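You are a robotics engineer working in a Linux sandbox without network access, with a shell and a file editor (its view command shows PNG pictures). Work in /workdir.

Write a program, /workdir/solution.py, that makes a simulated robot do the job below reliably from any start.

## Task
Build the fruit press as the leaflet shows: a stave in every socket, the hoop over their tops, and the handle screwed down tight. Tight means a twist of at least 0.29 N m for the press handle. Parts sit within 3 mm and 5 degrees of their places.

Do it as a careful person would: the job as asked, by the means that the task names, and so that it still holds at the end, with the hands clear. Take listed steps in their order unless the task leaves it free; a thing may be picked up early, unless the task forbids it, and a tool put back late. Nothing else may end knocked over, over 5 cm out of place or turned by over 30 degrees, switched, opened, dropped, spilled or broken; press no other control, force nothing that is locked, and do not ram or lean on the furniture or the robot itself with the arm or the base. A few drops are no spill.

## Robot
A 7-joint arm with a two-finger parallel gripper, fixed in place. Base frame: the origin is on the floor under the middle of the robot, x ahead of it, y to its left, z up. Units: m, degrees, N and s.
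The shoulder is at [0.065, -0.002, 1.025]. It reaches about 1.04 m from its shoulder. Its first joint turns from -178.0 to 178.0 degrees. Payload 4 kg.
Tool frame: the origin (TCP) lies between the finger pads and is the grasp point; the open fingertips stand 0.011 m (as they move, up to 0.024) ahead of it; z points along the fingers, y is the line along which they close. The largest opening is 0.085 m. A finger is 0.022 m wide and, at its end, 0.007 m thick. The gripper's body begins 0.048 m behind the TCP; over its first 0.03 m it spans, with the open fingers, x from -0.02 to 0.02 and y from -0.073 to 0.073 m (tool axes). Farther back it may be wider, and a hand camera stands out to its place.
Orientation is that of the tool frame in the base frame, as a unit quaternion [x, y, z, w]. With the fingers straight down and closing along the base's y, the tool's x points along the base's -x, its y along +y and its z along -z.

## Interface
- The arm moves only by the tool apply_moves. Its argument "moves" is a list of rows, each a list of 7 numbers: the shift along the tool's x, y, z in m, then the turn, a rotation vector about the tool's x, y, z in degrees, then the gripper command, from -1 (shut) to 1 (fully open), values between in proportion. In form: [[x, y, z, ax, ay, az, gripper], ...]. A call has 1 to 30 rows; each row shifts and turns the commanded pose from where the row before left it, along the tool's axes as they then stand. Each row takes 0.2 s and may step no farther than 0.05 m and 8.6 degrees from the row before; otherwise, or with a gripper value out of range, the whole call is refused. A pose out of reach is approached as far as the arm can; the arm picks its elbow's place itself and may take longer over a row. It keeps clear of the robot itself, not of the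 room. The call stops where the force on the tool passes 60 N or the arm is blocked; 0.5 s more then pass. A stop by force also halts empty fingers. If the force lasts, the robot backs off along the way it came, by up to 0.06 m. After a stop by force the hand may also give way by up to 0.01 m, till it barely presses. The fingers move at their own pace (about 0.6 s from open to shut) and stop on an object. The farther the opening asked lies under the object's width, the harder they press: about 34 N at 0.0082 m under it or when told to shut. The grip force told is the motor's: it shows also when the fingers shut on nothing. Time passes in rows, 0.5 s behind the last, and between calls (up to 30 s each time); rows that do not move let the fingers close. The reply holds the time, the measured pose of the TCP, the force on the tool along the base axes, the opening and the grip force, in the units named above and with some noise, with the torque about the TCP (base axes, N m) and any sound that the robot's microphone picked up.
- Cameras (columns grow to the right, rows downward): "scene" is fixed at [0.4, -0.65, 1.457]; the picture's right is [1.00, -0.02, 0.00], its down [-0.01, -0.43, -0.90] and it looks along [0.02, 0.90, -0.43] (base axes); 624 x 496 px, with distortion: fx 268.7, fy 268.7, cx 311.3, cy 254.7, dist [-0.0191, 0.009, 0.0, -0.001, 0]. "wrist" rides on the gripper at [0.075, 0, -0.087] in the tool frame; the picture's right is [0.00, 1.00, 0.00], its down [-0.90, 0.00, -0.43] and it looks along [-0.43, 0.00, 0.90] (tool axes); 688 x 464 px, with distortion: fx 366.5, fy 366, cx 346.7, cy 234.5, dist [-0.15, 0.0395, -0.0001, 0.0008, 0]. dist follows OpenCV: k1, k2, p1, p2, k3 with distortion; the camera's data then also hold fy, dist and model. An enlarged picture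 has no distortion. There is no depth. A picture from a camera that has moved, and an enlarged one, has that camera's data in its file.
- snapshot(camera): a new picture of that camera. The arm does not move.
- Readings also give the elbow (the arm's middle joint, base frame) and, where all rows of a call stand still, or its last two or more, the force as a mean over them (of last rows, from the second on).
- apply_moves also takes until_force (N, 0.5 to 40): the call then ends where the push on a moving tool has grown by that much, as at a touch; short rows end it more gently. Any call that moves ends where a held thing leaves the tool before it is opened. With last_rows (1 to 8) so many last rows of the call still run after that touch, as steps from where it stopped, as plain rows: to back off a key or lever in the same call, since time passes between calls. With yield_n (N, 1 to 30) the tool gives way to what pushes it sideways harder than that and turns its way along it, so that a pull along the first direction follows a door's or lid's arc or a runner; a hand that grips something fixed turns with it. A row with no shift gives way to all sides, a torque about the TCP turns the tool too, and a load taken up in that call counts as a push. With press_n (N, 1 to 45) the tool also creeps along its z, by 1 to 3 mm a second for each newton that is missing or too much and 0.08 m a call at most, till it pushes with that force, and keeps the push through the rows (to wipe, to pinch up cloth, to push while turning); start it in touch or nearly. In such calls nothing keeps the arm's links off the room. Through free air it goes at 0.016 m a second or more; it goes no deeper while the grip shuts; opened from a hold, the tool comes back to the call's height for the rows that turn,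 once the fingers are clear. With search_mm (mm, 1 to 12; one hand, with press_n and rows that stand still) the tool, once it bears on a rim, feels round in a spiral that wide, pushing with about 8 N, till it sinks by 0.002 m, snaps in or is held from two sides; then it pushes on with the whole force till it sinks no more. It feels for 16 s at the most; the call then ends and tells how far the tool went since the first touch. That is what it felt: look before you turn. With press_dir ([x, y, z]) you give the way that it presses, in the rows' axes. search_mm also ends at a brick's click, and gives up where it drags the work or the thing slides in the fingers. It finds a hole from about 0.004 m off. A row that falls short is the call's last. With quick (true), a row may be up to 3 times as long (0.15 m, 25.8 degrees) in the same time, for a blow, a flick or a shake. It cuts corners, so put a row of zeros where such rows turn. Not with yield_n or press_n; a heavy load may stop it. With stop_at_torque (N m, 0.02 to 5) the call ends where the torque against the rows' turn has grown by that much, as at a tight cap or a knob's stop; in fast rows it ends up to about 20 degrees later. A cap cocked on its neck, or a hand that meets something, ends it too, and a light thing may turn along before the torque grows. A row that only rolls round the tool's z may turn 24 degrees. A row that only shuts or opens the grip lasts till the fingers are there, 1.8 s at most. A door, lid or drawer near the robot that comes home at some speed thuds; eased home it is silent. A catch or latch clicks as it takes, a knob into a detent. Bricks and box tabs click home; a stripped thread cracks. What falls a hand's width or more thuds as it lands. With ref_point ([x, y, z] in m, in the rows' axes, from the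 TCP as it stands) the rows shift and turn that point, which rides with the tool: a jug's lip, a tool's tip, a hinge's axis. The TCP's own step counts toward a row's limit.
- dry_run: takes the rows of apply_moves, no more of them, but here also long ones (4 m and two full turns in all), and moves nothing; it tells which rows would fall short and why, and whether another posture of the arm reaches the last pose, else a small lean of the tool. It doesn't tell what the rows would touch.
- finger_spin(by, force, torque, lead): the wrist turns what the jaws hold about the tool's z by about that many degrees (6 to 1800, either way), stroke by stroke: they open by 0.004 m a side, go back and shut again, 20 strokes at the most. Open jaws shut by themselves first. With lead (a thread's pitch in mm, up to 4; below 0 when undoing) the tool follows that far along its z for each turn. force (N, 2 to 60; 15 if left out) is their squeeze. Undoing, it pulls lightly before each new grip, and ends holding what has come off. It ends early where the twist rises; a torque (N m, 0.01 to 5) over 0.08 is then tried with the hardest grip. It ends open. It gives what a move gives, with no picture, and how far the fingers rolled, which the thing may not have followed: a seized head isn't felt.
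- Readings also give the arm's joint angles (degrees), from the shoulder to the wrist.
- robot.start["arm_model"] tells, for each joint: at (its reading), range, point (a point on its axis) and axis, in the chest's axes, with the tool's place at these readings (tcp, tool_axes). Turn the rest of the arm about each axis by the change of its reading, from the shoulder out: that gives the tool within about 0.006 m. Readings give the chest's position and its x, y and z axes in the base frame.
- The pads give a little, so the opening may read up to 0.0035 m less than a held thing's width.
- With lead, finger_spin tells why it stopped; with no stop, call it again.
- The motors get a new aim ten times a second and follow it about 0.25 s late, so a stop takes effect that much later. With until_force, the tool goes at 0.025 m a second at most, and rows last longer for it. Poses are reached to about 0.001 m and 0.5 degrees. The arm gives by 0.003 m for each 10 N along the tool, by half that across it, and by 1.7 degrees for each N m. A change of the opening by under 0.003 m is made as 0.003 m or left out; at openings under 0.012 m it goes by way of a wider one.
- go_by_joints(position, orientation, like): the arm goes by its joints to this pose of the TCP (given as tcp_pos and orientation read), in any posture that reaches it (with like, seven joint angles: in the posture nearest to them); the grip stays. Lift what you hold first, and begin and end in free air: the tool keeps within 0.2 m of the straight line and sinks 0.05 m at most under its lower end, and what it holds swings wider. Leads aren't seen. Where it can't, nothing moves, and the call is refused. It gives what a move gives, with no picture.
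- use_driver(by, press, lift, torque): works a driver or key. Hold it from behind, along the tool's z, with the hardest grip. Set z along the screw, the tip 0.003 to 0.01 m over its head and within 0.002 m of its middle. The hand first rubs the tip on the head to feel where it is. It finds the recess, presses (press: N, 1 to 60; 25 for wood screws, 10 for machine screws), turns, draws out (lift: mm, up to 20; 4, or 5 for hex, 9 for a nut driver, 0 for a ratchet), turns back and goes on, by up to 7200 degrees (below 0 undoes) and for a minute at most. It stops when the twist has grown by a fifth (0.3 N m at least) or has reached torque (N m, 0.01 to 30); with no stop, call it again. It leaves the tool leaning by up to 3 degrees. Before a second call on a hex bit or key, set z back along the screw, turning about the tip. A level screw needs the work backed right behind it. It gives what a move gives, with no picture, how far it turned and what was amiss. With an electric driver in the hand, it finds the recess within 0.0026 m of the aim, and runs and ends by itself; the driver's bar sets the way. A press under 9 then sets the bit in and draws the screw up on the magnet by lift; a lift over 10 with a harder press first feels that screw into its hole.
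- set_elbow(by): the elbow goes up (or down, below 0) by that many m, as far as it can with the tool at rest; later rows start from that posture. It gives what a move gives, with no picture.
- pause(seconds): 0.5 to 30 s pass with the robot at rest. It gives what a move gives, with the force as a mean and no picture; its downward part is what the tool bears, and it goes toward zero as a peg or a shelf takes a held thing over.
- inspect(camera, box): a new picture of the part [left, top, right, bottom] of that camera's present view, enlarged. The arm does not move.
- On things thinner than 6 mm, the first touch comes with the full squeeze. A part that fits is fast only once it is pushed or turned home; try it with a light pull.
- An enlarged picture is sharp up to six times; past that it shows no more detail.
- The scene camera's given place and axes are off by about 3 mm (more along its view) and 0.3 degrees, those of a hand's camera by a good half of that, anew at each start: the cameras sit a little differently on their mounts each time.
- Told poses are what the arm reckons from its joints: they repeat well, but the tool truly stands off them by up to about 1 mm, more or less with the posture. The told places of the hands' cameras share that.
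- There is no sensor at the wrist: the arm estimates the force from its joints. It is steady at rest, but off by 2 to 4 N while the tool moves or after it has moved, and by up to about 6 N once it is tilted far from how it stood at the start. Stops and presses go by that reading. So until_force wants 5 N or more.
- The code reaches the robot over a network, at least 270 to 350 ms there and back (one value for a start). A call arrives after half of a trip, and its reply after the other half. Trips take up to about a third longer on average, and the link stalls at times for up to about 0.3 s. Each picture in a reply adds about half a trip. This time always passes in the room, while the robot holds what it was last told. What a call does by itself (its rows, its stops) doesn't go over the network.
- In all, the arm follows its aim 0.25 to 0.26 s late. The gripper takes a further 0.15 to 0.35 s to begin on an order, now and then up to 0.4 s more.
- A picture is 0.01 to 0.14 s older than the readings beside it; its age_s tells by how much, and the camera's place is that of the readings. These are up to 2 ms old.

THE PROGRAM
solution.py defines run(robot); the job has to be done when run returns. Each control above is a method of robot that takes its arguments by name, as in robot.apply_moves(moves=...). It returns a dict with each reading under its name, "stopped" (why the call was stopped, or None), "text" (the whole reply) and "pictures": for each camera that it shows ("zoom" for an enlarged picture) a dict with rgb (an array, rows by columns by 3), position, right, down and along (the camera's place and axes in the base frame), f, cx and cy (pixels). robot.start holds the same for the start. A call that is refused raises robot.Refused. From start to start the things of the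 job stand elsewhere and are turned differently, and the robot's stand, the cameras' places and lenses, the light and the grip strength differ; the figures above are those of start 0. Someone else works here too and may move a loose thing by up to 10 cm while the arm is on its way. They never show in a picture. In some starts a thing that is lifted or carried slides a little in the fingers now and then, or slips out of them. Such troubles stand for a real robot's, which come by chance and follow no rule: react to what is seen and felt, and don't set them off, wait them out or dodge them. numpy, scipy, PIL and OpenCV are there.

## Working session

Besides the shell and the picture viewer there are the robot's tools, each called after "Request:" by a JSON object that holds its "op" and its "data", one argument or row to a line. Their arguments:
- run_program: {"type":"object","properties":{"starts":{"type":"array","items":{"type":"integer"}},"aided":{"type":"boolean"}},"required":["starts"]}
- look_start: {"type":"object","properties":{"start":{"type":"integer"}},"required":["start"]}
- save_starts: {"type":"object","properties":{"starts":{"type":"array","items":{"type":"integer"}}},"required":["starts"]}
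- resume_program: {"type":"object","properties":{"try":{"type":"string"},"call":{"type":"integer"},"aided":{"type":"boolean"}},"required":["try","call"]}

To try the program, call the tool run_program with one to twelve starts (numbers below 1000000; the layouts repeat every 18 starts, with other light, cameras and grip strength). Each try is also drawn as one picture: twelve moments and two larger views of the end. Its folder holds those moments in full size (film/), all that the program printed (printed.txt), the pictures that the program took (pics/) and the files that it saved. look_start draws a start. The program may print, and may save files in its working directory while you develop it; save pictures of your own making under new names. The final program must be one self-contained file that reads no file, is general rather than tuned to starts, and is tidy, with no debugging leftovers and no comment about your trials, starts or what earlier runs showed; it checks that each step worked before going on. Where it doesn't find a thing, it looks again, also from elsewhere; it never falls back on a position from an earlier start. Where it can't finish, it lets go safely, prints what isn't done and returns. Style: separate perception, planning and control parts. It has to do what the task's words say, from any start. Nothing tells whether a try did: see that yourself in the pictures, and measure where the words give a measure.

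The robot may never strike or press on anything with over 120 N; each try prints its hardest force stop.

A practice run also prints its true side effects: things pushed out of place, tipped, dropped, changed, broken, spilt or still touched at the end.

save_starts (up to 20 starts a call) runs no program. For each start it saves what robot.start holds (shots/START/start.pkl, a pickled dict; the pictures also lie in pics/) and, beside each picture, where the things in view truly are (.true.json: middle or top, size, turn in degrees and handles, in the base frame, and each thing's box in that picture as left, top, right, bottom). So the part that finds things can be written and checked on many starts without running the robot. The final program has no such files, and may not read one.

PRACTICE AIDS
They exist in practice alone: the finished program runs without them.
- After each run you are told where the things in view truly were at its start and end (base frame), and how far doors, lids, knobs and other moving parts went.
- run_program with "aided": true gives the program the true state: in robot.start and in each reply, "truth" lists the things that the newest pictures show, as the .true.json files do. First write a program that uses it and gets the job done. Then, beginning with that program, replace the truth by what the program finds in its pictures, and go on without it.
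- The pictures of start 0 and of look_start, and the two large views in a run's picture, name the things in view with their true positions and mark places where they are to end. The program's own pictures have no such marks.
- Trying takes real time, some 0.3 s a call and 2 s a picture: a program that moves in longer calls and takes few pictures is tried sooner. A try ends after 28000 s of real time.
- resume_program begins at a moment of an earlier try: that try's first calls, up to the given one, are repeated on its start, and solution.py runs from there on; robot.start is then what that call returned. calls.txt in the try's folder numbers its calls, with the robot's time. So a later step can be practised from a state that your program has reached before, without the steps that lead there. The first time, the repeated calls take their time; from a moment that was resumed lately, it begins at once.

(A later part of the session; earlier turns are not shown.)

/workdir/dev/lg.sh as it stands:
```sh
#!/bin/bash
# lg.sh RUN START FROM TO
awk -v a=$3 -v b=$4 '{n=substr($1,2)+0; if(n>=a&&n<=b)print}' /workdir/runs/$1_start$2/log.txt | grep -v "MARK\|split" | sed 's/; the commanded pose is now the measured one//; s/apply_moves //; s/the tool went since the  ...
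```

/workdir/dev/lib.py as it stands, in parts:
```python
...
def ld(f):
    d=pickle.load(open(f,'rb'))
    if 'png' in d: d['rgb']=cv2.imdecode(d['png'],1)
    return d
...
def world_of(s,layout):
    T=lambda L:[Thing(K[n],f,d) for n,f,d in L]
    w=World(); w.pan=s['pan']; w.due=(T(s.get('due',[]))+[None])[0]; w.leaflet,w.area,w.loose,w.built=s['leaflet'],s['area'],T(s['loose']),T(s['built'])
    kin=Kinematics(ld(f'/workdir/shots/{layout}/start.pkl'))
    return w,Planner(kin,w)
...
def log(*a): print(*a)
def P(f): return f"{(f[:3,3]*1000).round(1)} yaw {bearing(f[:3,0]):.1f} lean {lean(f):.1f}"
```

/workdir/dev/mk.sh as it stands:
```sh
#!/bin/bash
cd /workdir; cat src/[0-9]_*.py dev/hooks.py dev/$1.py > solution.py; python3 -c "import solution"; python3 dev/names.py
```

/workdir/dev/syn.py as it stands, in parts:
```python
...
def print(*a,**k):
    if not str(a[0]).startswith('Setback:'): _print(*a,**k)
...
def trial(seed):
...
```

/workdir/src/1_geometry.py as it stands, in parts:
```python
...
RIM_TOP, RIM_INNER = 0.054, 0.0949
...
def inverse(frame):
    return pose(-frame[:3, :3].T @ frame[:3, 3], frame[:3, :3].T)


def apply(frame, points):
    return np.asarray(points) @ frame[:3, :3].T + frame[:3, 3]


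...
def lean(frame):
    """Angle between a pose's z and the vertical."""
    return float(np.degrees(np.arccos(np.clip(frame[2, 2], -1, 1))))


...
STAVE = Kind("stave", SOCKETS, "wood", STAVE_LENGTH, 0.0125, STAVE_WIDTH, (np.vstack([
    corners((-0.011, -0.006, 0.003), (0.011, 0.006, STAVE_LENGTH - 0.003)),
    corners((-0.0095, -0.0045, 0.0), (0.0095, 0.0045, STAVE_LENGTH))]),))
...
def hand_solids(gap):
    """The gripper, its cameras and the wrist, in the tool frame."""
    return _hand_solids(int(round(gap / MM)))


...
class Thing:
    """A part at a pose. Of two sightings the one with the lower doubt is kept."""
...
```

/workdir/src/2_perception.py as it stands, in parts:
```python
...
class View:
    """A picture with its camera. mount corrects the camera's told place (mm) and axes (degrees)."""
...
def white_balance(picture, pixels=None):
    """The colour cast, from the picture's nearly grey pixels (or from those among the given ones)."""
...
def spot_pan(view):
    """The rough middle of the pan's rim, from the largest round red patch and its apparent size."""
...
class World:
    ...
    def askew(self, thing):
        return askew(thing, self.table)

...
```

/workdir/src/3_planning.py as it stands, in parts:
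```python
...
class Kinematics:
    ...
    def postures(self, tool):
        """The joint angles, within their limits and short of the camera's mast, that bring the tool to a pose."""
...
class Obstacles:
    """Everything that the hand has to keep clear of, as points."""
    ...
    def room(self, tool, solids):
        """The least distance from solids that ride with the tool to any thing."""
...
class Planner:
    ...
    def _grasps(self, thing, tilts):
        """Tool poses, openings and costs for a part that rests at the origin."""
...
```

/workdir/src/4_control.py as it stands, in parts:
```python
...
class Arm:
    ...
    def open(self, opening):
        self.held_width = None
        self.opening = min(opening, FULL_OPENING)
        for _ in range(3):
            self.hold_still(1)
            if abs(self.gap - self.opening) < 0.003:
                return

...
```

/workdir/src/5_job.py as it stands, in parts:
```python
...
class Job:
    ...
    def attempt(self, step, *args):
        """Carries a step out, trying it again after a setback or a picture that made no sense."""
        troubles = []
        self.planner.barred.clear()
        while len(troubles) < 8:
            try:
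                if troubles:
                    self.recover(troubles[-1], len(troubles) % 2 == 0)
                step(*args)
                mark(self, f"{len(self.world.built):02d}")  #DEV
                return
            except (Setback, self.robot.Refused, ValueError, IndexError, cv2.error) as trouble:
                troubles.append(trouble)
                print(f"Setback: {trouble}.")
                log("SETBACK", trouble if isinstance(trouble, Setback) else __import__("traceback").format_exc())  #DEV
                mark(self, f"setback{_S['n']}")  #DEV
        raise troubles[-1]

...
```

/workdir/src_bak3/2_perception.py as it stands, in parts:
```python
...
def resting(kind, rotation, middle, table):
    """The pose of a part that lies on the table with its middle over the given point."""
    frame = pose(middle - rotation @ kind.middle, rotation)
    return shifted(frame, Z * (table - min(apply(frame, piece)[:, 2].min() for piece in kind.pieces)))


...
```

View /workdir/pics/m.png

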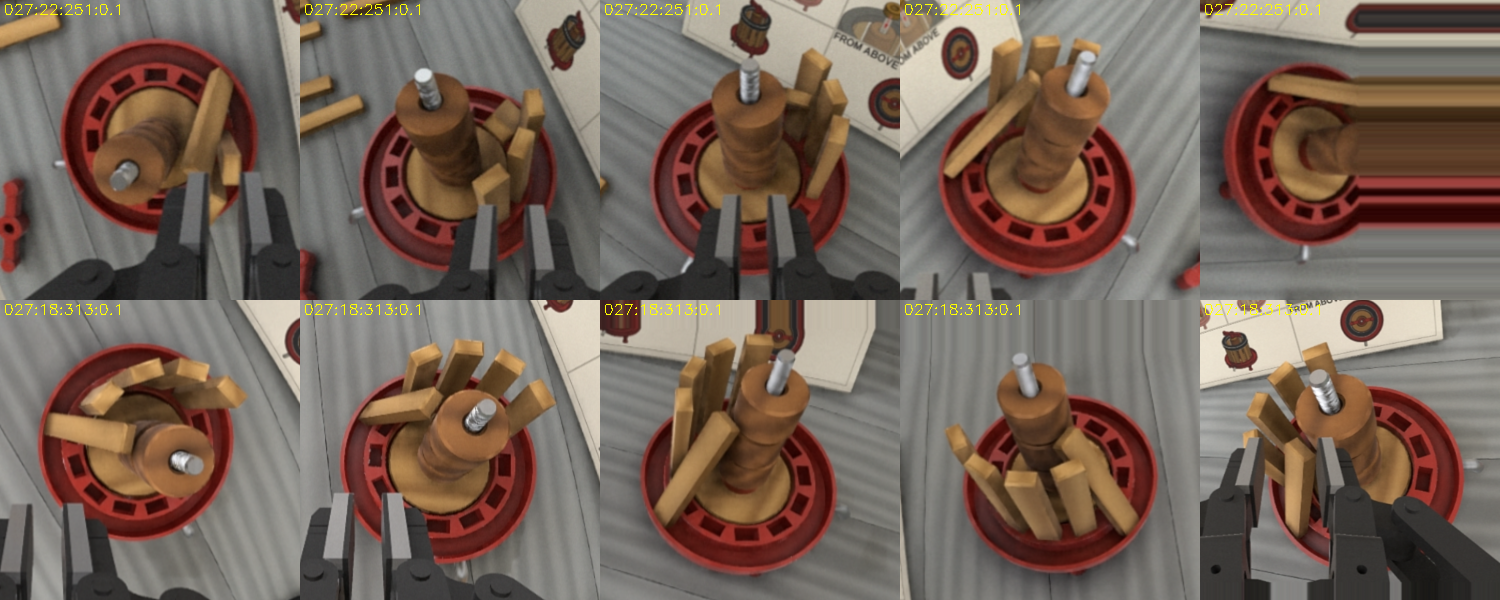

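```bash
cd /workdir; sed -n 150,282p src/2_perception.py; cat > dev/t.py <<'EOF'
exec(open('/workdir/dev/lib.py').read())
st=ld('/workdir/runs/027_start22/0283.pkl')['state']; w,pl=world_of(st,22%18)
t=[t for t in w.loose if w.askew(t)][0]; print(P(inverse(w.pan)@t.frame), t.frame[:3,:3])
ob=Obstacles(w,but=t); res=[]
for rest in STAVE.rests:
    sample=Thing(STAVE,resting(STAVE,rest,np.zeros(3),0.0)); motion=t.frame@inverse(sample.frame)
    for tool,op,cost in pl._grasps(sample,pl.ANY_TILT):
        tool=motion@tool
        if tool[2,2]<0.1:
            res.append((ob.room(tool,hand_solids(op))*1000,op*1000,lean(motion),tool[2,1],tool[2,2],apply(inverse(t.frame)@tool,Z*0.014)[2]*1000,len(pl.kin.postures(tool))))
for r in sorted(res,reverse=True)[:14]: print(np.array(r))
EOF
python3 dev/t.py
```

```text
    a, b, c = fall[rows, best - 1], fall[rows, best], fall[rows, best + 1]
    offset = steps[best] + 0.25 * np.clip((a - c) / np.minimum(a - 2 * b + c, -1e-9), -1, 1)
    in_sight = ~blind[:, len(steps) // 2]
    good = in_sight & (merit.max(1) > 0.004)
    return Edges(points[good], (pixels + offset[:, None] * normals)[good], normals[good], int(in_sight.sum()))


def level_normals(view, frame, points, outward):
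    """Image normals of level edges whose low side lies toward outward (in the model's frame)."""
    pixels = view.project(apply(frame, points))
    along = view.project(apply(frame, points + np.cross(outward, Z) * 1e-4)) - pixels
    normals = unit(along[:, ::-1] * [1, -1])
    side = ((view.project(apply(frame, points + outward * 1e-4)) - pixels) * normals).sum(1)
    return normals * np.where(side < 0, -1, 1)[:, None]


def outline(view, kind, frame):
    """Model points on a part's outline as the camera sees it, with outward image normals."""
    points, normals = [], []
    placed = [apply(frame, piece) for piece in kind.pieces]
    for i, piece in enumerate(kind.pieces):
        order = view.hull(placed[i])
        order = np.append(order, order[0])
        run = np.append(0, np.cumsum(np.linalg.norm(np.diff(view.project(placed[i][order]), axis=0), axis=1) + 1e-9))
        count = int(np.clip(run[-1] / 3, 24, 240))
        at = (np.arange(count) + 0.5) / count * run[-1]
        k = np.searchsorted(run, at) - 1
        edge = piece[order[k + 1]] - piece[order[k]]
        found = piece[order[k]] + edge * ((at - run[k]) / (run[k + 1] - run[k]))[:, None]
        pixels = view.project(apply(frame, found))
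        along = view.project(apply(frame, found + unit(edge) * 1e-4)) - pixels
        keep = np.ones(count, bool)
        if len(placed) > 1:
            keep = view.sample(view.cover(placed[:i] + placed[i + 1:], grow=1), pixels) < 0.5
        points.append(found[keep])
        normals.append(unit(along[:, ::-1] * [1, -1])[keep])
    if kind is HOOP:
        inward = -circle(1.0, 0.0, 120)
        wall_seen = ((apply(inverse(frame), view.place) + inward * kind.bore) * inward).sum(1) > 0
        points.append(-inward * kind.bore + np.outer(np.where(wall_seen, HOOP_LIP, kind.height), Z))
        normals.append(level_normals(view, frame, points[-1], inward))
    return np.vstack(points), np.vstack(normals)


def solve(misfit, x, spread, tolerance):
    """Robust least squares from x; spread is how far each unknown is expected to be from zero."""
    prior = 1 / np.asarray(spread, float) ** 2
    for _ in range(2):
        errors = misfit(x)
        slopes = np.stack([(misfit(x + e * 0.01) - errors) / 0.01 for e in np.eye(len(x))], 1)
        step = np.zeros(len(x))
        for widen in (4, 2, 1, 1, 1):
            weight = 1 / (1 + ((errors + slopes @ step) / (tolerance * widen)) ** 2) ** 2 / 4
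            normal = slopes.T @ (slopes * weight[:, None]) + np.diag(prior)
            step = -np.linalg.solve(normal, slopes.T @ (weight * errors) + prior * x)
        x = x + step
    return x


def narrowing(first, last=2.5):
    """Search widths in pixels, halving from first to last."""
    return np.geomspace(max(first, last), last, 2 + int(np.log2(max(first / last, 1))))


def fit_outline(sights, kind, pose_of, spread, reach):
    """Fits the unknowns of a part's pose to its outline in (view, hidden pixels) pairs.

    Gives the pose, and for each view how many points of the outline match and how many were sought.
    A last unknown takes up the pixel or so by which blur swells a bright part. A dark part runs into its shadow.
    """
    x = np.zeros(len(spread) + 1)
    scale = np.median([view.scale(apply(pose_of(x), kind.middle)) for view, _ in sights])

    def misfits(v):
        return [edges.misfit(view, pose_of(v)) + v[-1] for edges, (view, _) in zip(matches, sights)]

    for pixels in narrowing(reach * scale):
        frame = pose_of(x)
        matches = [find_edges(view, kind.colour, frame, *outline(view, kind, frame), pixels, hidden)
                   for view, hidden in sights]
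        if sum(len(edges.points) for edges in matches) < 10:
            break
        x = solve(lambda v: np.concatenate(misfits(v)), x, (*spread, 0.3), pixels / 2)
    x[-1] = np.clip(x[-1], -1.2, 1.2)
    tolerance = max(1.2, 0.0006 * scale) * (2.5 if kind.colour == "dark" else 1)
    close = [np.sum(abs(errors) < tolerance) for errors in misfits(x)]
    return pose_of(x), np.array(close), np.array([edges.sought for edges in matches])


def slid(frame, middle):
    """Poses got by sliding (mm) and turning (degrees) a thing on its level support."""
    return lambda x: shifted(turned_about(middle, Z * x[2]) @ frame, np.array([x[0], x[1], 0]) * MM)


def tumbled(frame, pivot):
    """Poses got by shifting (mm) and turning (degrees) a thing in any way."""
    return lambda x: shifted(turned_about(pivot, x[3:6]) @ frame, x[:3] * MM)


def blobs(mask, least):
    """Each connected patch of a mask as its filled picture and its border pixels."""
    mask = cv2.morphologyEx(mask.astype(np.uint8), cv2.MORPH_OPEN, np.ones((3, 3), np.uint8))
    for border in cv2.findContours(mask, cv2.RETR_EXTERNAL, cv2.CHAIN_APPROX_NONE)[0]:
        if cv2.contourArea(border) >= least:
            yield cv2.drawContours(np.zeros_like(mask), [border], -1, 1, -1), border[:, 0]


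def footprint(view, border, height):
    """Middle, length, width and bearing of the rectangle round a patch, taken to lie at height."""
    (x, y), (a, b), angle = cv2.minAreaRect((view.on_level(border, height)[:, :2] / MM).astype(np.float32))
    return np.array([x * MM, y * MM, height]), max(a, b) * MM, min(a, b) * MM, angle + (90 if b > a else 0)


# ------------------------------------------------------------------ the pan and the leaflet

@lru_cache(maxsize=None)
def pan_edges():
    """Points on the sharp edges of sockets, ring and rim, each with the way to its darker side."""
    points, outward = [], []
    for index in range(SOCKETS):
        frame = shifted(socket_pose(index), Z * (RING_TOP - PAN_FLOOR))
        for s in (-1, 1):
            for u in (-0.35, -0.12, 0.12, 0.35):
                points.append(apply(frame, [u * SOCKET_WIDTH, s * SOCKET_THICK / 2, 0]))
                outward.append(-s * frame[:3, 1])
            for u in (-0.25, 0.0, 0.25):
                points.append(apply(frame, [s * SOCKET_WIDTH / 2, u * SOCKET_THICK, 0]))
                outward.append(-s * frame[:3, 0])
    rays = circle(1.0, 0.0, 90)
    return (np.vstack([points, circle(RING_RADIUS, RING_TOP, 90), circle(RIM_INNER, RIM_TOP, 90)]),
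            np.vstack([outward, rays, -rays]))


[77.6 46.7 50. ] yaw -45.6 lean 40.4 [[ 0.67  0.67 -0.31]
 [-0.7   0.44 -0.57]
 [-0.24  0.6   0.76]]
[12.93 30.   53.02  0.24 -0.9  40.62  0.  ]
[12.5  36.   53.02  0.24 -0.9  40.62  0.  ]
[10.99 30.   53.02  0.24 -0.78 40.56  0.  ]
[10.7  36.   53.02  0.24 -0.78 40.56  0.  ]
[ 6.57 30.   53.02  0.24 -0.9  28.62  0.  ]
[ 5.89 36.   53.02  0.24 -0.9  28.62  0.  ]
[ 5.71 30.   53.02  0.24 -0.9  52.62  0.  ]
[ 5.56 36.   53.02  0.24 -0.9  52.62  0.  ]
[ 4.49 36.   53.02  0.24 -0.78 28.56  0.  ]
[ 4.42 30.   53.02  0.24 -0.78 28.56  0.  ]
[ 3.26 30.   53.02  0.24 -0.78 52.56  0.  ]
[ 3.23 36.   53.02  0.24 -0.78 52.56  0.  ]
[-0.86 30.   53.02  0.24 -0.9  14.62  0.  ]
[-1.29 36.   53.02 -0.24 -0.9  84.62  0.  ]
```

```bash
cd /workdir; bash dev/lg.sh 027 18 311 480 130 | grep -v "seat \[\|split\|  pan \|hold\|down" | head -50
```

```text
[311 696s] DROP stave 8 [ 76.  57. 138.]
[313 699s] SETBACK the part slipped out of the fingers
[315 703s] examine [509. 348. 771.] ['stave']
[323 727s]   hunt stave 86 [1.97 1.94 1.92 1.92 1.91] [539. 340. 846.]
[323 727s]   stray [508.6 337.4 788.4] yaw 60.1 lean 27.2 [13  4  5 19] [14  9 13 23]
[323 727s]   missing []
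[323 727s] loose [('stave', [0.353, 0.621]), ('stave', [0.217, 0.479]), ('stave', [0.214, 0.55]), ('stave', [0.334, 0.782]), ('sta
[323 727s] take stave [537. 341. 844.] tilt 59 q [  8.  32.   0. 115.  82. -47. -62.] cost 2.7
[327 742s]   seen [ 1.46 -1.12  0.  ] -7.0 0.5 None
[327 742s]   rivals [] 0.006801703724600585
[327 742s] SETBACK the stave does not lie as it did
[327 742s] examine [537. 341. 771.] ['stave']
[336 776s]   hunt stave 87 [2.02 1.96 1.94 1.93 1.89] [545. 341. 843.]
[336 776s]   stray [514.9 333.8 790.6] yaw 166.3 lean 27.5 [ 5 18  3 20] [10 25  7 20]
[336 776s]   missing []
[336 776s] loose [('hoop', [0.92, 0.145]), ('stave', [0.282, 0.477]), ('stave', [0.352, 0.62]), ('stave', [0.217, 0.479]), ('stave
[336 776s] take stave [544. 337. 846.] tilt 10 q [ 35.  58.   0.  28.   1. 104. 135.] cost 5.4
[339 784s]   seen [-86.37  16.33   0.  ] 0.8 0.0 0.0
[339 784s]   rivals [] 0.04
[339 784s] SETBACK the stave does not lie as it did
[339 784s] examine [544. 337. 771.] ['stave']
[347 808s]   hunt stave 85 [2.1  2.07 2.07 2.06 2.03] [543. 341. 847.]
[347 808s]   stray [518.  334.4 785.3] yaw 39.1 lean 25.0 [ 8 10  0 23] [14 18  4 32]
[347 808s]   missing ['stave']
[357 828s] examine [603. 340. 771.] ['stave']
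[365 857s]   hunt stave 56 [1.94 1.92 1.92 1.9  1.9 ] [542. 342. 847.]
[365 857s]   stray [516.9 336.1 789.3] yaw 44.2 lean 27.1 [ 6 12  4 13] [ 9 16  6 14]
[365 857s]   missing ['stave']
[373 881s] examine [168. 396. 771.] ['stave']
[380 906s] refused [ 109.87   37.25    0.     90.86   30.28   77.28 -138.76]
[381 908s] refused [ 113.52   32.91    0.     75.57   28.13   96.02 -132.02]
[383 912s]   missing ['stave']
[383 912s] examine [603. 340. 771.] ['stave']
[391 942s]   hunt stave 62 [1.93 1.92 1.91 1.89 1.87] [541. 339. 841.]
[391 942s]   stray [513.2 336.7 792.3] yaw -109.8 lean 28.4 [11 13  9 10] [11 16  9 14]
[391 942s]   missing ['stave']
[391 942s] loose [('hoop', [0.921, 0.146]), ('stave', [0.399, 0.606]), ('stave', [0.353, 0.62]), ('stave', [0.325, 0.77]), ('stave
[391 942s] take stave [283. 476. 747.] tilt 30 q [ 59.  70.   0.  36.  -9. 102. 162.] cost 1.6
[395 951s]   seen [-0.31 -0.69  0.  ] -0.1 0.98 0.9889675613370656
[401 966s] put [410.5 372.4 740.5] yaw 45.0 lean 0.0 q [76. 61.  0. 73. 48. 89. 38.] cost 1.4
[405 973s] take stave [411. 372. 803.] tilt 0 q [47. 33.  0. 84.  0. 63. -2.] cost 0.6
[409 979s]   seen [ 0.11 -0.88  0.  ] -0.1 1.0 0.886879569065025
[415 992s] bring stave q [36. 39.  0. 68.  0. 72. 57.] cost 1.3
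[418 998s]    ! stopped in row 15: touch
[419 999s] SETBACK the stave did not go into its socket
[422 1007s]    ! stopped in row 17: touch
[422 1007s] aside [679.3 102.7 743.5] yaw 63.6 lean 1.0
[424 1010s] examine [680. 102. 771.] ['stave']
[432 1035s]   hunt stave 161 [2.96 2.92 2.89 2.86 2.83] [681. 101. 808.]
[432 1035s]   stray [682.3 100.7 740.5] yaw 64.0 lean 0.0 [27 64 68 65] [27 64 70 65]
```

Request:
{"op": "save_starts", "data": {
  "starts": [1000,1001,1002,1003,1004,1005,1006,1007,1008,1009,1010,1011,1012,1013,1014,1015,1016,1017,1018,1019]
}}

```text
shots/1000: start.pkl, pics/000_scene.true.json, pics/000_wrist.true.json
shots/1001: start.pkl, pics/000_scene.true.json, pics/000_wrist.true.json
shots/1002: start.pkl, pics/000_scene.true.json, pics/000_wrist.true.json
shots/1003: start.pkl, pics/000_scene.true.json, pics/000_wrist.true.json
shots/1004: start.pkl, pics/000_scene.true.json, pics/000_wrist.true.json
shots/1005: start.pkl, pics/000_scene.true.json, pics/000_wrist.true.json
shots/1006: start.pkl, pics/000_scene.true.json, pics/000_wrist.true.json
shots/1007: start.pkl, pics/000_scene.true.json, pics/000_wrist.true.json
shots/1008: start.pkl, pics/000_scene.true.json, pics/000_wrist.true.json
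shots/1009: start.pkl, pics/000_scene.true.json, pics/000_wrist.true.json
shots/1010: start.pkl, pics/000_scene.true.json, pics/000_wrist.true.json
shots/1011: start.pkl, pics/000_scene.true.json, pics/000_wrist.true.json
shots/1012: start.pkl, pics/000_scene.true.json, pics/000_wrist.true.json
shots/1013: start.pkl, pics/000_scene.true.json, pics/000_wrist.true.json
shots/1014: start.pkl, pics/000_scene.true.json, pics/000_wrist.true.json
shots/1015: start.pkl, pics/000_scene.true.json, pics/000_wrist.true.json
shots/1016: start.pkl, pics/000_scene.true.json, pics/000_wrist.true.json
shots/1017: start.pkl, pics/000_scene.true.json, pics/000_wrist.true.json
shots/1018: start.pkl, pics/000_scene.true.json, pics/000_wrist.true.json
shots/1019: start.pkl, pics/000_scene.true.json, pics/000_wrist.true.json
```

Request:
{"op": "save_starts", "data": {
  "starts": [1020,1021,1022,1023,1024,1025,1026,1027,1028,1029,1030,1031,1032,1033,1034,1035,1036,1037,1038,1039]
}}

```text
shots/1020: start.pkl, pics/000_scene.true.json, pics/000_wrist.true.json
shots/1021: start.pkl, pics/000_scene.true.json, pics/000_wrist.true.json
shots/1022: start.pkl, pics/000_scene.true.json, pics/000_wrist.true.json
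shots/1023: start.pkl, pics/000_scene.true.json, pics/000_wrist.true.json
shots/1024: start.pkl, pics/000_scene.true.json, pics/000_wrist.true.json
shots/1025: start.pkl, pics/000_scene.true.json, pics/000_wrist.true.json
shots/1026: start.pkl, pics/000_scene.true.json, pics/000_wrist.true.json
shots/1027: start.pkl, pics/000_scene.true.json, pics/000_wrist.true.json
shots/1028: start.pkl, pics/000_scene.true.json, pics/000_wrist.true.json
shots/1029: start.pkl, pics/000_scene.true.json, pics/000_wrist.true.json
shots/1030: start.pkl, pics/000_scene.true.json, pics/000_wrist.true.json
shots/1031: start.pkl, pics/000_scene.true.json, pics/000_wrist.true.json
shots/1032: start.pkl, pics/000_scene.true.json, pics/000_wrist.true.json
shots/1033: start.pkl, pics/000_scene.true.json, pics/000_wrist.true.json
shots/1034: start.pkl, pics/000_scene.true.json, pics/000_wrist.true.json
shots/1035: start.pkl, pics/000_scene.true.json, pics/000_wrist.true.json
shots/1036: start.pkl, pics/000_scene.true.json, pics/000_wrist.true.json
shots/1037: start.pkl, pics/000_scene.true.json, pics/000_wrist.true.json
shots/1038: start.pkl, pics/000_scene.true.json, pics/000_wrist.true.json
shots/1039: start.pkl, pics/000_scene.true.json, pics/000_wrist.true.json
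```

Request:
{"op": "save_starts", "data": {
  "starts": [1040,1041,1042,1043,1044,1045,1046,1047,1048,1049,1050,1051,1052,1053,1054,1055,1056,1057,1058,1059]
}}

```text
shots/1040: start.pkl, pics/000_scene.true.json, pics/000_wrist.true.json
shots/1041: start.pkl, pics/000_scene.true.json, pics/000_wrist.true.json
shots/1042: start.pkl, pics/000_scene.true.json, pics/000_wrist.true.json
shots/1043: start.pkl, pics/000_scene.true.json, pics/000_wrist.true.json
shots/1044: start.pkl, pics/000_scene.true.json, pics/000_wrist.true.json
shots/1045: start.pkl, pics/000_scene.true.json, pics/000_wrist.true.json
shots/1046: start.pkl, pics/000_scene.true.json, pics/000_wrist.true.json
shots/1047: start.pkl, pics/000_scene.true.json, pics/000_wrist.true.json
shots/1048: start.pkl, pics/000_scene.true.json, pics/000_wrist.true.json
shots/1049: start.pkl, pics/000_scene.true.json, pics/000_wrist.true.json
shots/1050: start.pkl, pics/000_scene.true.json, pics/000_wrist.true.json
shots/1051: start.pkl, pics/000_scene.true.json, pics/000_wrist.true.json
shots/1052: start.pkl, pics/000_scene.true.json, pics/000_wrist.true.json
shots/1053: start.pkl, pics/000_scene.true.json, pics/000_wrist.true.json
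shots/1054: start.pkl, pics/000_scene.true.json, pics/000_wrist.true.json
shots/1055: start.pkl, pics/000_scene.true.json, pics/000_wrist.true.json
shots/1056: start.pkl, pics/000_scene.true.json, pics/000_wrist.true.json
shots/1057: start.pkl, pics/000_scene.true.json, pics/000_wrist.true.json
shots/1058: start.pkl, pics/000_scene.true.json, pics/000_wrist.true.json
shots/1059: start.pkl, pics/000_scene.true.json, pics/000_wrist.true.json
```

Request:
{"op": "save_starts", "data": {
  "starts": [1060,1061,1062,1063,1064,1065,1066,1067,1068,1069,1070,1071,1072,1073,1074,1075,1076,1077,1078,1079]
}}

```text
shots/1060: start.pkl, pics/000_scene.true.json, pics/000_wrist.true.json
shots/1061: start.pkl, pics/000_scene.true.json, pics/000_wrist.true.json
shots/1062: start.pkl, pics/000_scene.true.json, pics/000_wrist.true.json
shots/1063: start.pkl, pics/000_scene.true.json, pics/000_wrist.true.json
shots/1064: start.pkl, pics/000_scene.true.json, pics/000_wrist.true.json
shots/1065: start.pkl, pics/000_scene.true.json, pics/000_wrist.true.json
shots/1066: start.pkl, pics/000_scene.true.json, pics/000_wrist.true.json
shots/1067: start.pkl, pics/000_scene.true.json, pics/000_wrist.true.json
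shots/1068: start.pkl, pics/000_scene.true.json, pics/000_wrist.true.json
shots/1069: start.pkl, pics/000_scene.true.json, pics/000_wrist.true.json
shots/1070: start.pkl, pics/000_scene.true.json, pics/000_wrist.true.json
shots/1071: start.pkl, pics/000_scene.true.json, pics/000_wrist.true.json
shots/1072: start.pkl, pics/000_scene.true.json, pics/000_wrist.true.json
shots/1073: start.pkl, pics/000_scene.true.json, pics/000_wrist.true.json
shots/1074: start.pkl, pics/000_scene.true.json, pics/000_wrist.true.json
shots/1075: start.pkl, pics/000_scene.true.json, pics/000_wrist.true.json
shots/1076: start.pkl, pics/000_scene.true.json, pics/000_wrist.true.json
shots/1077: start.pkl, pics/000_scene.true.json, pics/000_wrist.true.json
shots/1078: start.pkl, pics/000_scene.true.json, pics/000_wrist.true.json
shots/1079: start.pkl, pics/000_scene.true.json, pics/000_wrist.true.json
```

Request:
{"op": "save_starts", "data": {
  "starts": [1080,1081,1082,1083,1084,1085,1086,1087,1088,1089,1090,1091,1092,1093,1094,1095,1096,1097,1098,1099]
}}

```text
shots/1080: start.pkl, pics/000_scene.true.json, pics/000_wrist.true.json
shots/1081: start.pkl, pics/000_scene.true.json, pics/000_wrist.true.json
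shots/1082: start.pkl, pics/000_scene.true.json, pics/000_wrist.true.json
shots/1083: start.pkl, pics/000_scene.true.json, pics/000_wrist.true.json
shots/1084: start.pkl, pics/000_scene.true.json, pics/000_wrist.true.json
shots/1085: start.pkl, pics/000_scene.true.json, pics/000_wrist.true.json
shots/1086: start.pkl, pics/000_scene.true.json, pics/000_wrist.true.json
shots/1087: start.pkl, pics/000_scene.true.json, pics/000_wrist.true.json
shots/1088: start.pkl, pics/000_scene.true.json, pics/000_wrist.true.json
shots/1089: start.pkl, pics/000_scene.true.json, pics/000_wrist.true.json
shots/1090: start.pkl, pics/000_scene.true.json, pics/000_wrist.true.json
shots/1091: start.pkl, pics/000_scene.true.json, pics/000_wrist.true.json
shots/1092: start.pkl, pics/000_scene.true.json, pics/000_wrist.true.json
shots/1093: start.pkl, pics/000_scene.true.json, pics/000_wrist.true.json
shots/1094: start.pkl, pics/000_scene.true.json, pics/000_wrist.true.json
shots/1095: start.pkl, pics/000_scene.true.json, pics/000_wrist.true.json
shots/1096: start.pkl, pics/000_scene.true.json, pics/000_wrist.true.json
shots/1097: start.pkl, pics/000_scene.true.json, pics/000_wrist.true.json
shots/1098: start.pkl, pics/000_scene.true.json, pics/000_wrist.true.json
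shots/1099: start.pkl, pics/000_scene.true.json, pics/000_wrist.true.json
```

Request:
{"op": "save_starts", "data": {
  "starts": [1100,1101,1102,1103,1104,1105,1106,1107,1108,1109,1110,1111,1112,1113,1114,1115,1116,1117,1118,1119]
}}

```text
shots/1100: start.pkl, pics/000_scene.true.json, pics/000_wrist.true.json
shots/1101: start.pkl, pics/000_scene.true.json, pics/000_wrist.true.json
shots/1102: start.pkl, pics/000_scene.true.json, pics/000_wrist.true.json
shots/1103: start.pkl, pics/000_scene.true.json, pics/000_wrist.true.json
shots/1104: start.pkl, pics/000_scene.true.json, pics/000_wrist.true.json
shots/1105: start.pkl, pics/000_scene.true.json, pics/000_wrist.true.json
shots/1106: start.pkl, pics/000_scene.true.json, pics/000_wrist.true.json
shots/1107: start.pkl, pics/000_scene.true.json, pics/000_wrist.true.json
shots/1108: start.pkl, pics/000_scene.true.json, pics/000_wrist.true.json
shots/1109: start.pkl, pics/000_scene.true.json, pics/000_wrist.true.json
shots/1110: start.pkl, pics/000_scene.true.json, pics/000_wrist.true.json
shots/1111: start.pkl, pics/000_scene.true.json, pics/000_wrist.true.json
shots/1112: start.pkl, pics/000_scene.true.json, pics/000_wrist.true.json
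shots/1113: start.pkl, pics/000_scene.true.json, pics/000_wrist.true.json
shots/1114: start.pkl, pics/000_scene.true.json, pics/000_wrist.true.json
shots/1115: start.pkl, pics/000_scene.true.json, pics/000_wrist.true.json
shots/1116: start.pkl, pics/000_scene.true.json, pics/000_wrist.true.json
shots/1117: start.pkl, pics/000_scene.true.json, pics/000_wrist.true.json
shots/1118: start.pkl, pics/000_scene.true.json, pics/000_wrist.true.json
shots/1119: start.pkl, pics/000_scene.true.json, pics/000_wrist.true.json
```

```bash
cd /workdir; cat > dev/t.py <<'EOF'
exec(open('/workdir/dev/lib.py').read())
LAY=pickle.load(open('/workdir/dev/layouts.pkl','rb'))
S=list(range(1000,1120)); F=[]
for s in S:
    st=ld(f'/workdir/shots/{s}/start.pkl'); p=st['pictures']['wrist']; im=p['rgb'].astype(np.float32); g=im.mean(2)
    m=im.reshape(-1,3).mean(0); hf=g-cv2.GaussianBlur(g,(0,0),1.2)
    sc=st['pictures']['scene']; mid=spot_pan(View(sc,white_balance(sc)))
    err=np.nan if mid is None else np.linalg.norm(mid-Z*RIM_TOP-LAY[s%18]['pan'][:3,3])*1000
    F.append([np.log(g.mean()),np.log(m[0]/m[2]),np.log(m[1]**2/m[0]/m[2])/2,np.log(np.median(abs(hf))/g.mean()),np.log(np.percentile(abs(hf),99.5)/g.std()),err])
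F=np.array(F); L=np.array(S)%18
print('pan err: none',[(s,s%18) for s,e in zip(S,F[:,5]) if np.isnan(e)],'large',[(s,s%18,int(e)) for s,e in zip(S,F[:,5]) if e>70])
for l in range(18): F[L==l,:5]-=np.median(F[L==l,:5],0)
for i,n in enumerate(['bright','r/b','green','noise','sharp']):
    o=np.argsort(F[:,i]); print(n,F[:,i].std().round(2),[(S[k],S[k]%18,round(float(F[k,i]),2)) for k in [*o[:3],*o[-3:]]])
EOF
python3 dev/t.py; grep -c . /tmp/syn_c.txt; grep FAIL /tmp/syn_c.txt | cut -c1-400
```

```text
pan err: none [] large []
bright 0.1 [(1119, 3, -0.24), (1013, 5, -0.21), (1020, 12, -0.21), (1081, 1, 0.21), (1019, 11, 0.21), (1058, 14, 0.22)]
r/b 0.06 [(1038, 12, -0.15), (1107, 9, -0.14), (1006, 16, -0.14), (1094, 14, 0.13), (1054, 10, 0.16), (1023, 15, 0.18)]
green 0.02 [(1047, 3, -0.05), (1048, 4, -0.03), (1018, 10, -0.03), (1118, 2, 0.04), (1003, 13, 0.04), (1016, 8, 0.04)]
noise 0.26 [(1019, 11, -0.55), (1092, 12, -0.52), (1063, 1, -0.52), (1062, 0, 0.63), (1077, 15, 0.63), (1114, 16, 0.65)]
sharp 0.25 [(1069, 7, -0.55), (1087, 7, -0.55), (1071, 9, -0.54), (1000, 10, 0.48), (1060, 16, 0.5), (1101, 3, 0.53)]
80
166 [16, 12, 0, 3] pan 0.63 43 table 51 FAIL moved{'block': (0.56, 22, 0.22, array([-0.35, -0.25])), 'stave': (0.48, 81, 0.38, array([-0.42,  0.26])), 'handle': (0.43, 18, 0.3, array([-0.48, -0.21]))} ['move stave', 'drag handle'] 40s
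```

```bash
cd /workdir; cat > dev/t.py <<'EOF'
import sys; A=sys.argv[1:]; sys.argv=sys.argv[:1]
exec(open('/workdir/dev/syn.py').read())
VERB=True
for s in A: trial(int(s))
w=JOB.world; print([P(t.frame) for t in w.loose])
EOF
python3 dev/t.py 166 | tail -32 | cut -c1-200
```

```text
put [329.4 543.4 747. ] yaw 150.0 lean 90.0 q [63. 61.  0. 51. -0. 67. -3.] cost 0.5
  down [ 0. -1.  0.] yaw -0.0 lean 0.0 0
take stave [361. 598. 747.] tilt 45 q [ 65.  45.   0. 112. -10. -23.   5.] cost 1.2
put [360.6 567.5 741. ] yaw -60.0 lean 0.0 q [ 78.  42.   0. 104.  89.  32.  53.] cost 1.2
  down [ 0.  0. -1.] yaw 0.0 lean 0.0 0
take stave [361. 568. 803.] tilt 0 q [62. 52.  0. 47.  0. 81. 58.] cost 0.8
bring stave q [51. 45.  0. 58.  0. 78. 11.] cost 1.2
  down [ 0.  0. -4.] yaw -0.0 lean 0.0 0
take hoop [854. 250. 751.] tilt 30 q [20. 63.  0. 51. -9. 36. 16.] cost 1.2
bring hoop q [ 27.  43.   0.  59. -28.  89. 113.] cost 1.8
  down [ 0.  0. -3.] yaw -0.0 lean 0.0 0
take collar [310. 382. 747.] tilt 0 q [ 57.  37.   0. 103.  -0.  40.  93.] cost 0.6
bring collar q [43. 48.  0. 43. -0. 89. 94.] cost 2.2
  down [ 0.  0. -3.] yaw 0.0 lean 0.0 0
take handle [375. 316. 753.] tilt 0 q [ 45.  35.   0. 104.  -0.  41.  95.] cost 0.7
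SETBACK moved
take handle [376. 258. 753.] tilt 0 q [ 39.  31.   0. 112.  -0.  37.  64.] cost 0.2
SETBACK moved
take handle [445. 263. 753.] tilt 0 q [ 34.  36.   0. 100.  -0.  44.  89.] cost 0.2
SETBACK moved
take handle [406. 201. 753.] tilt 0 q [ 30.  30.   0. 113.  -0.  37.  53.] cost 0.2
SETBACK moved
take handle [436. 262. 753.] tilt 0 q [ 35.  36.   0. 102.  -0.  43. -11.] cost 0.3
SETBACK moved
take handle [511. 274. 753.] tilt 0 q [ 31.  43.   0.  87.  -0.  51. -77.] cost 2.4
SETBACK moved
drag handle
SETBACK moved
take handle [474. 230. 753.] tilt 0 q [29. 37.  0. 99. -0. 44. 34.] cost 0.5
SETBACK moved
166 [16, 12, 0, 3] pan 0.63 43 table 51 FAIL moved{'block': (0.56, 22, 0.22, array([-0.35, -0.25])), 'stave': (0.48, 81, 0.38, array([-0.42,  0.26])), 'handle': (0.43, 18, 0.3, array([-0.48, -0.21]))}
['[470.5 131.2 741. ] yaw 24.3 lean 0.0']
```

```bash
cd /workdir; sed -i 's/while len(troubles) < 8:/while len(troubles) < 12:/' src/5_job.py; bash dev/mk.sh x1; df -h /workdir | tail -1; nohup nice -n 19 python3 dev/syn.py 180 250 > /tmp/syn_d.txt 2>&1 &
```

```text
/dev/vda        252G   13G   70G  15% /
```

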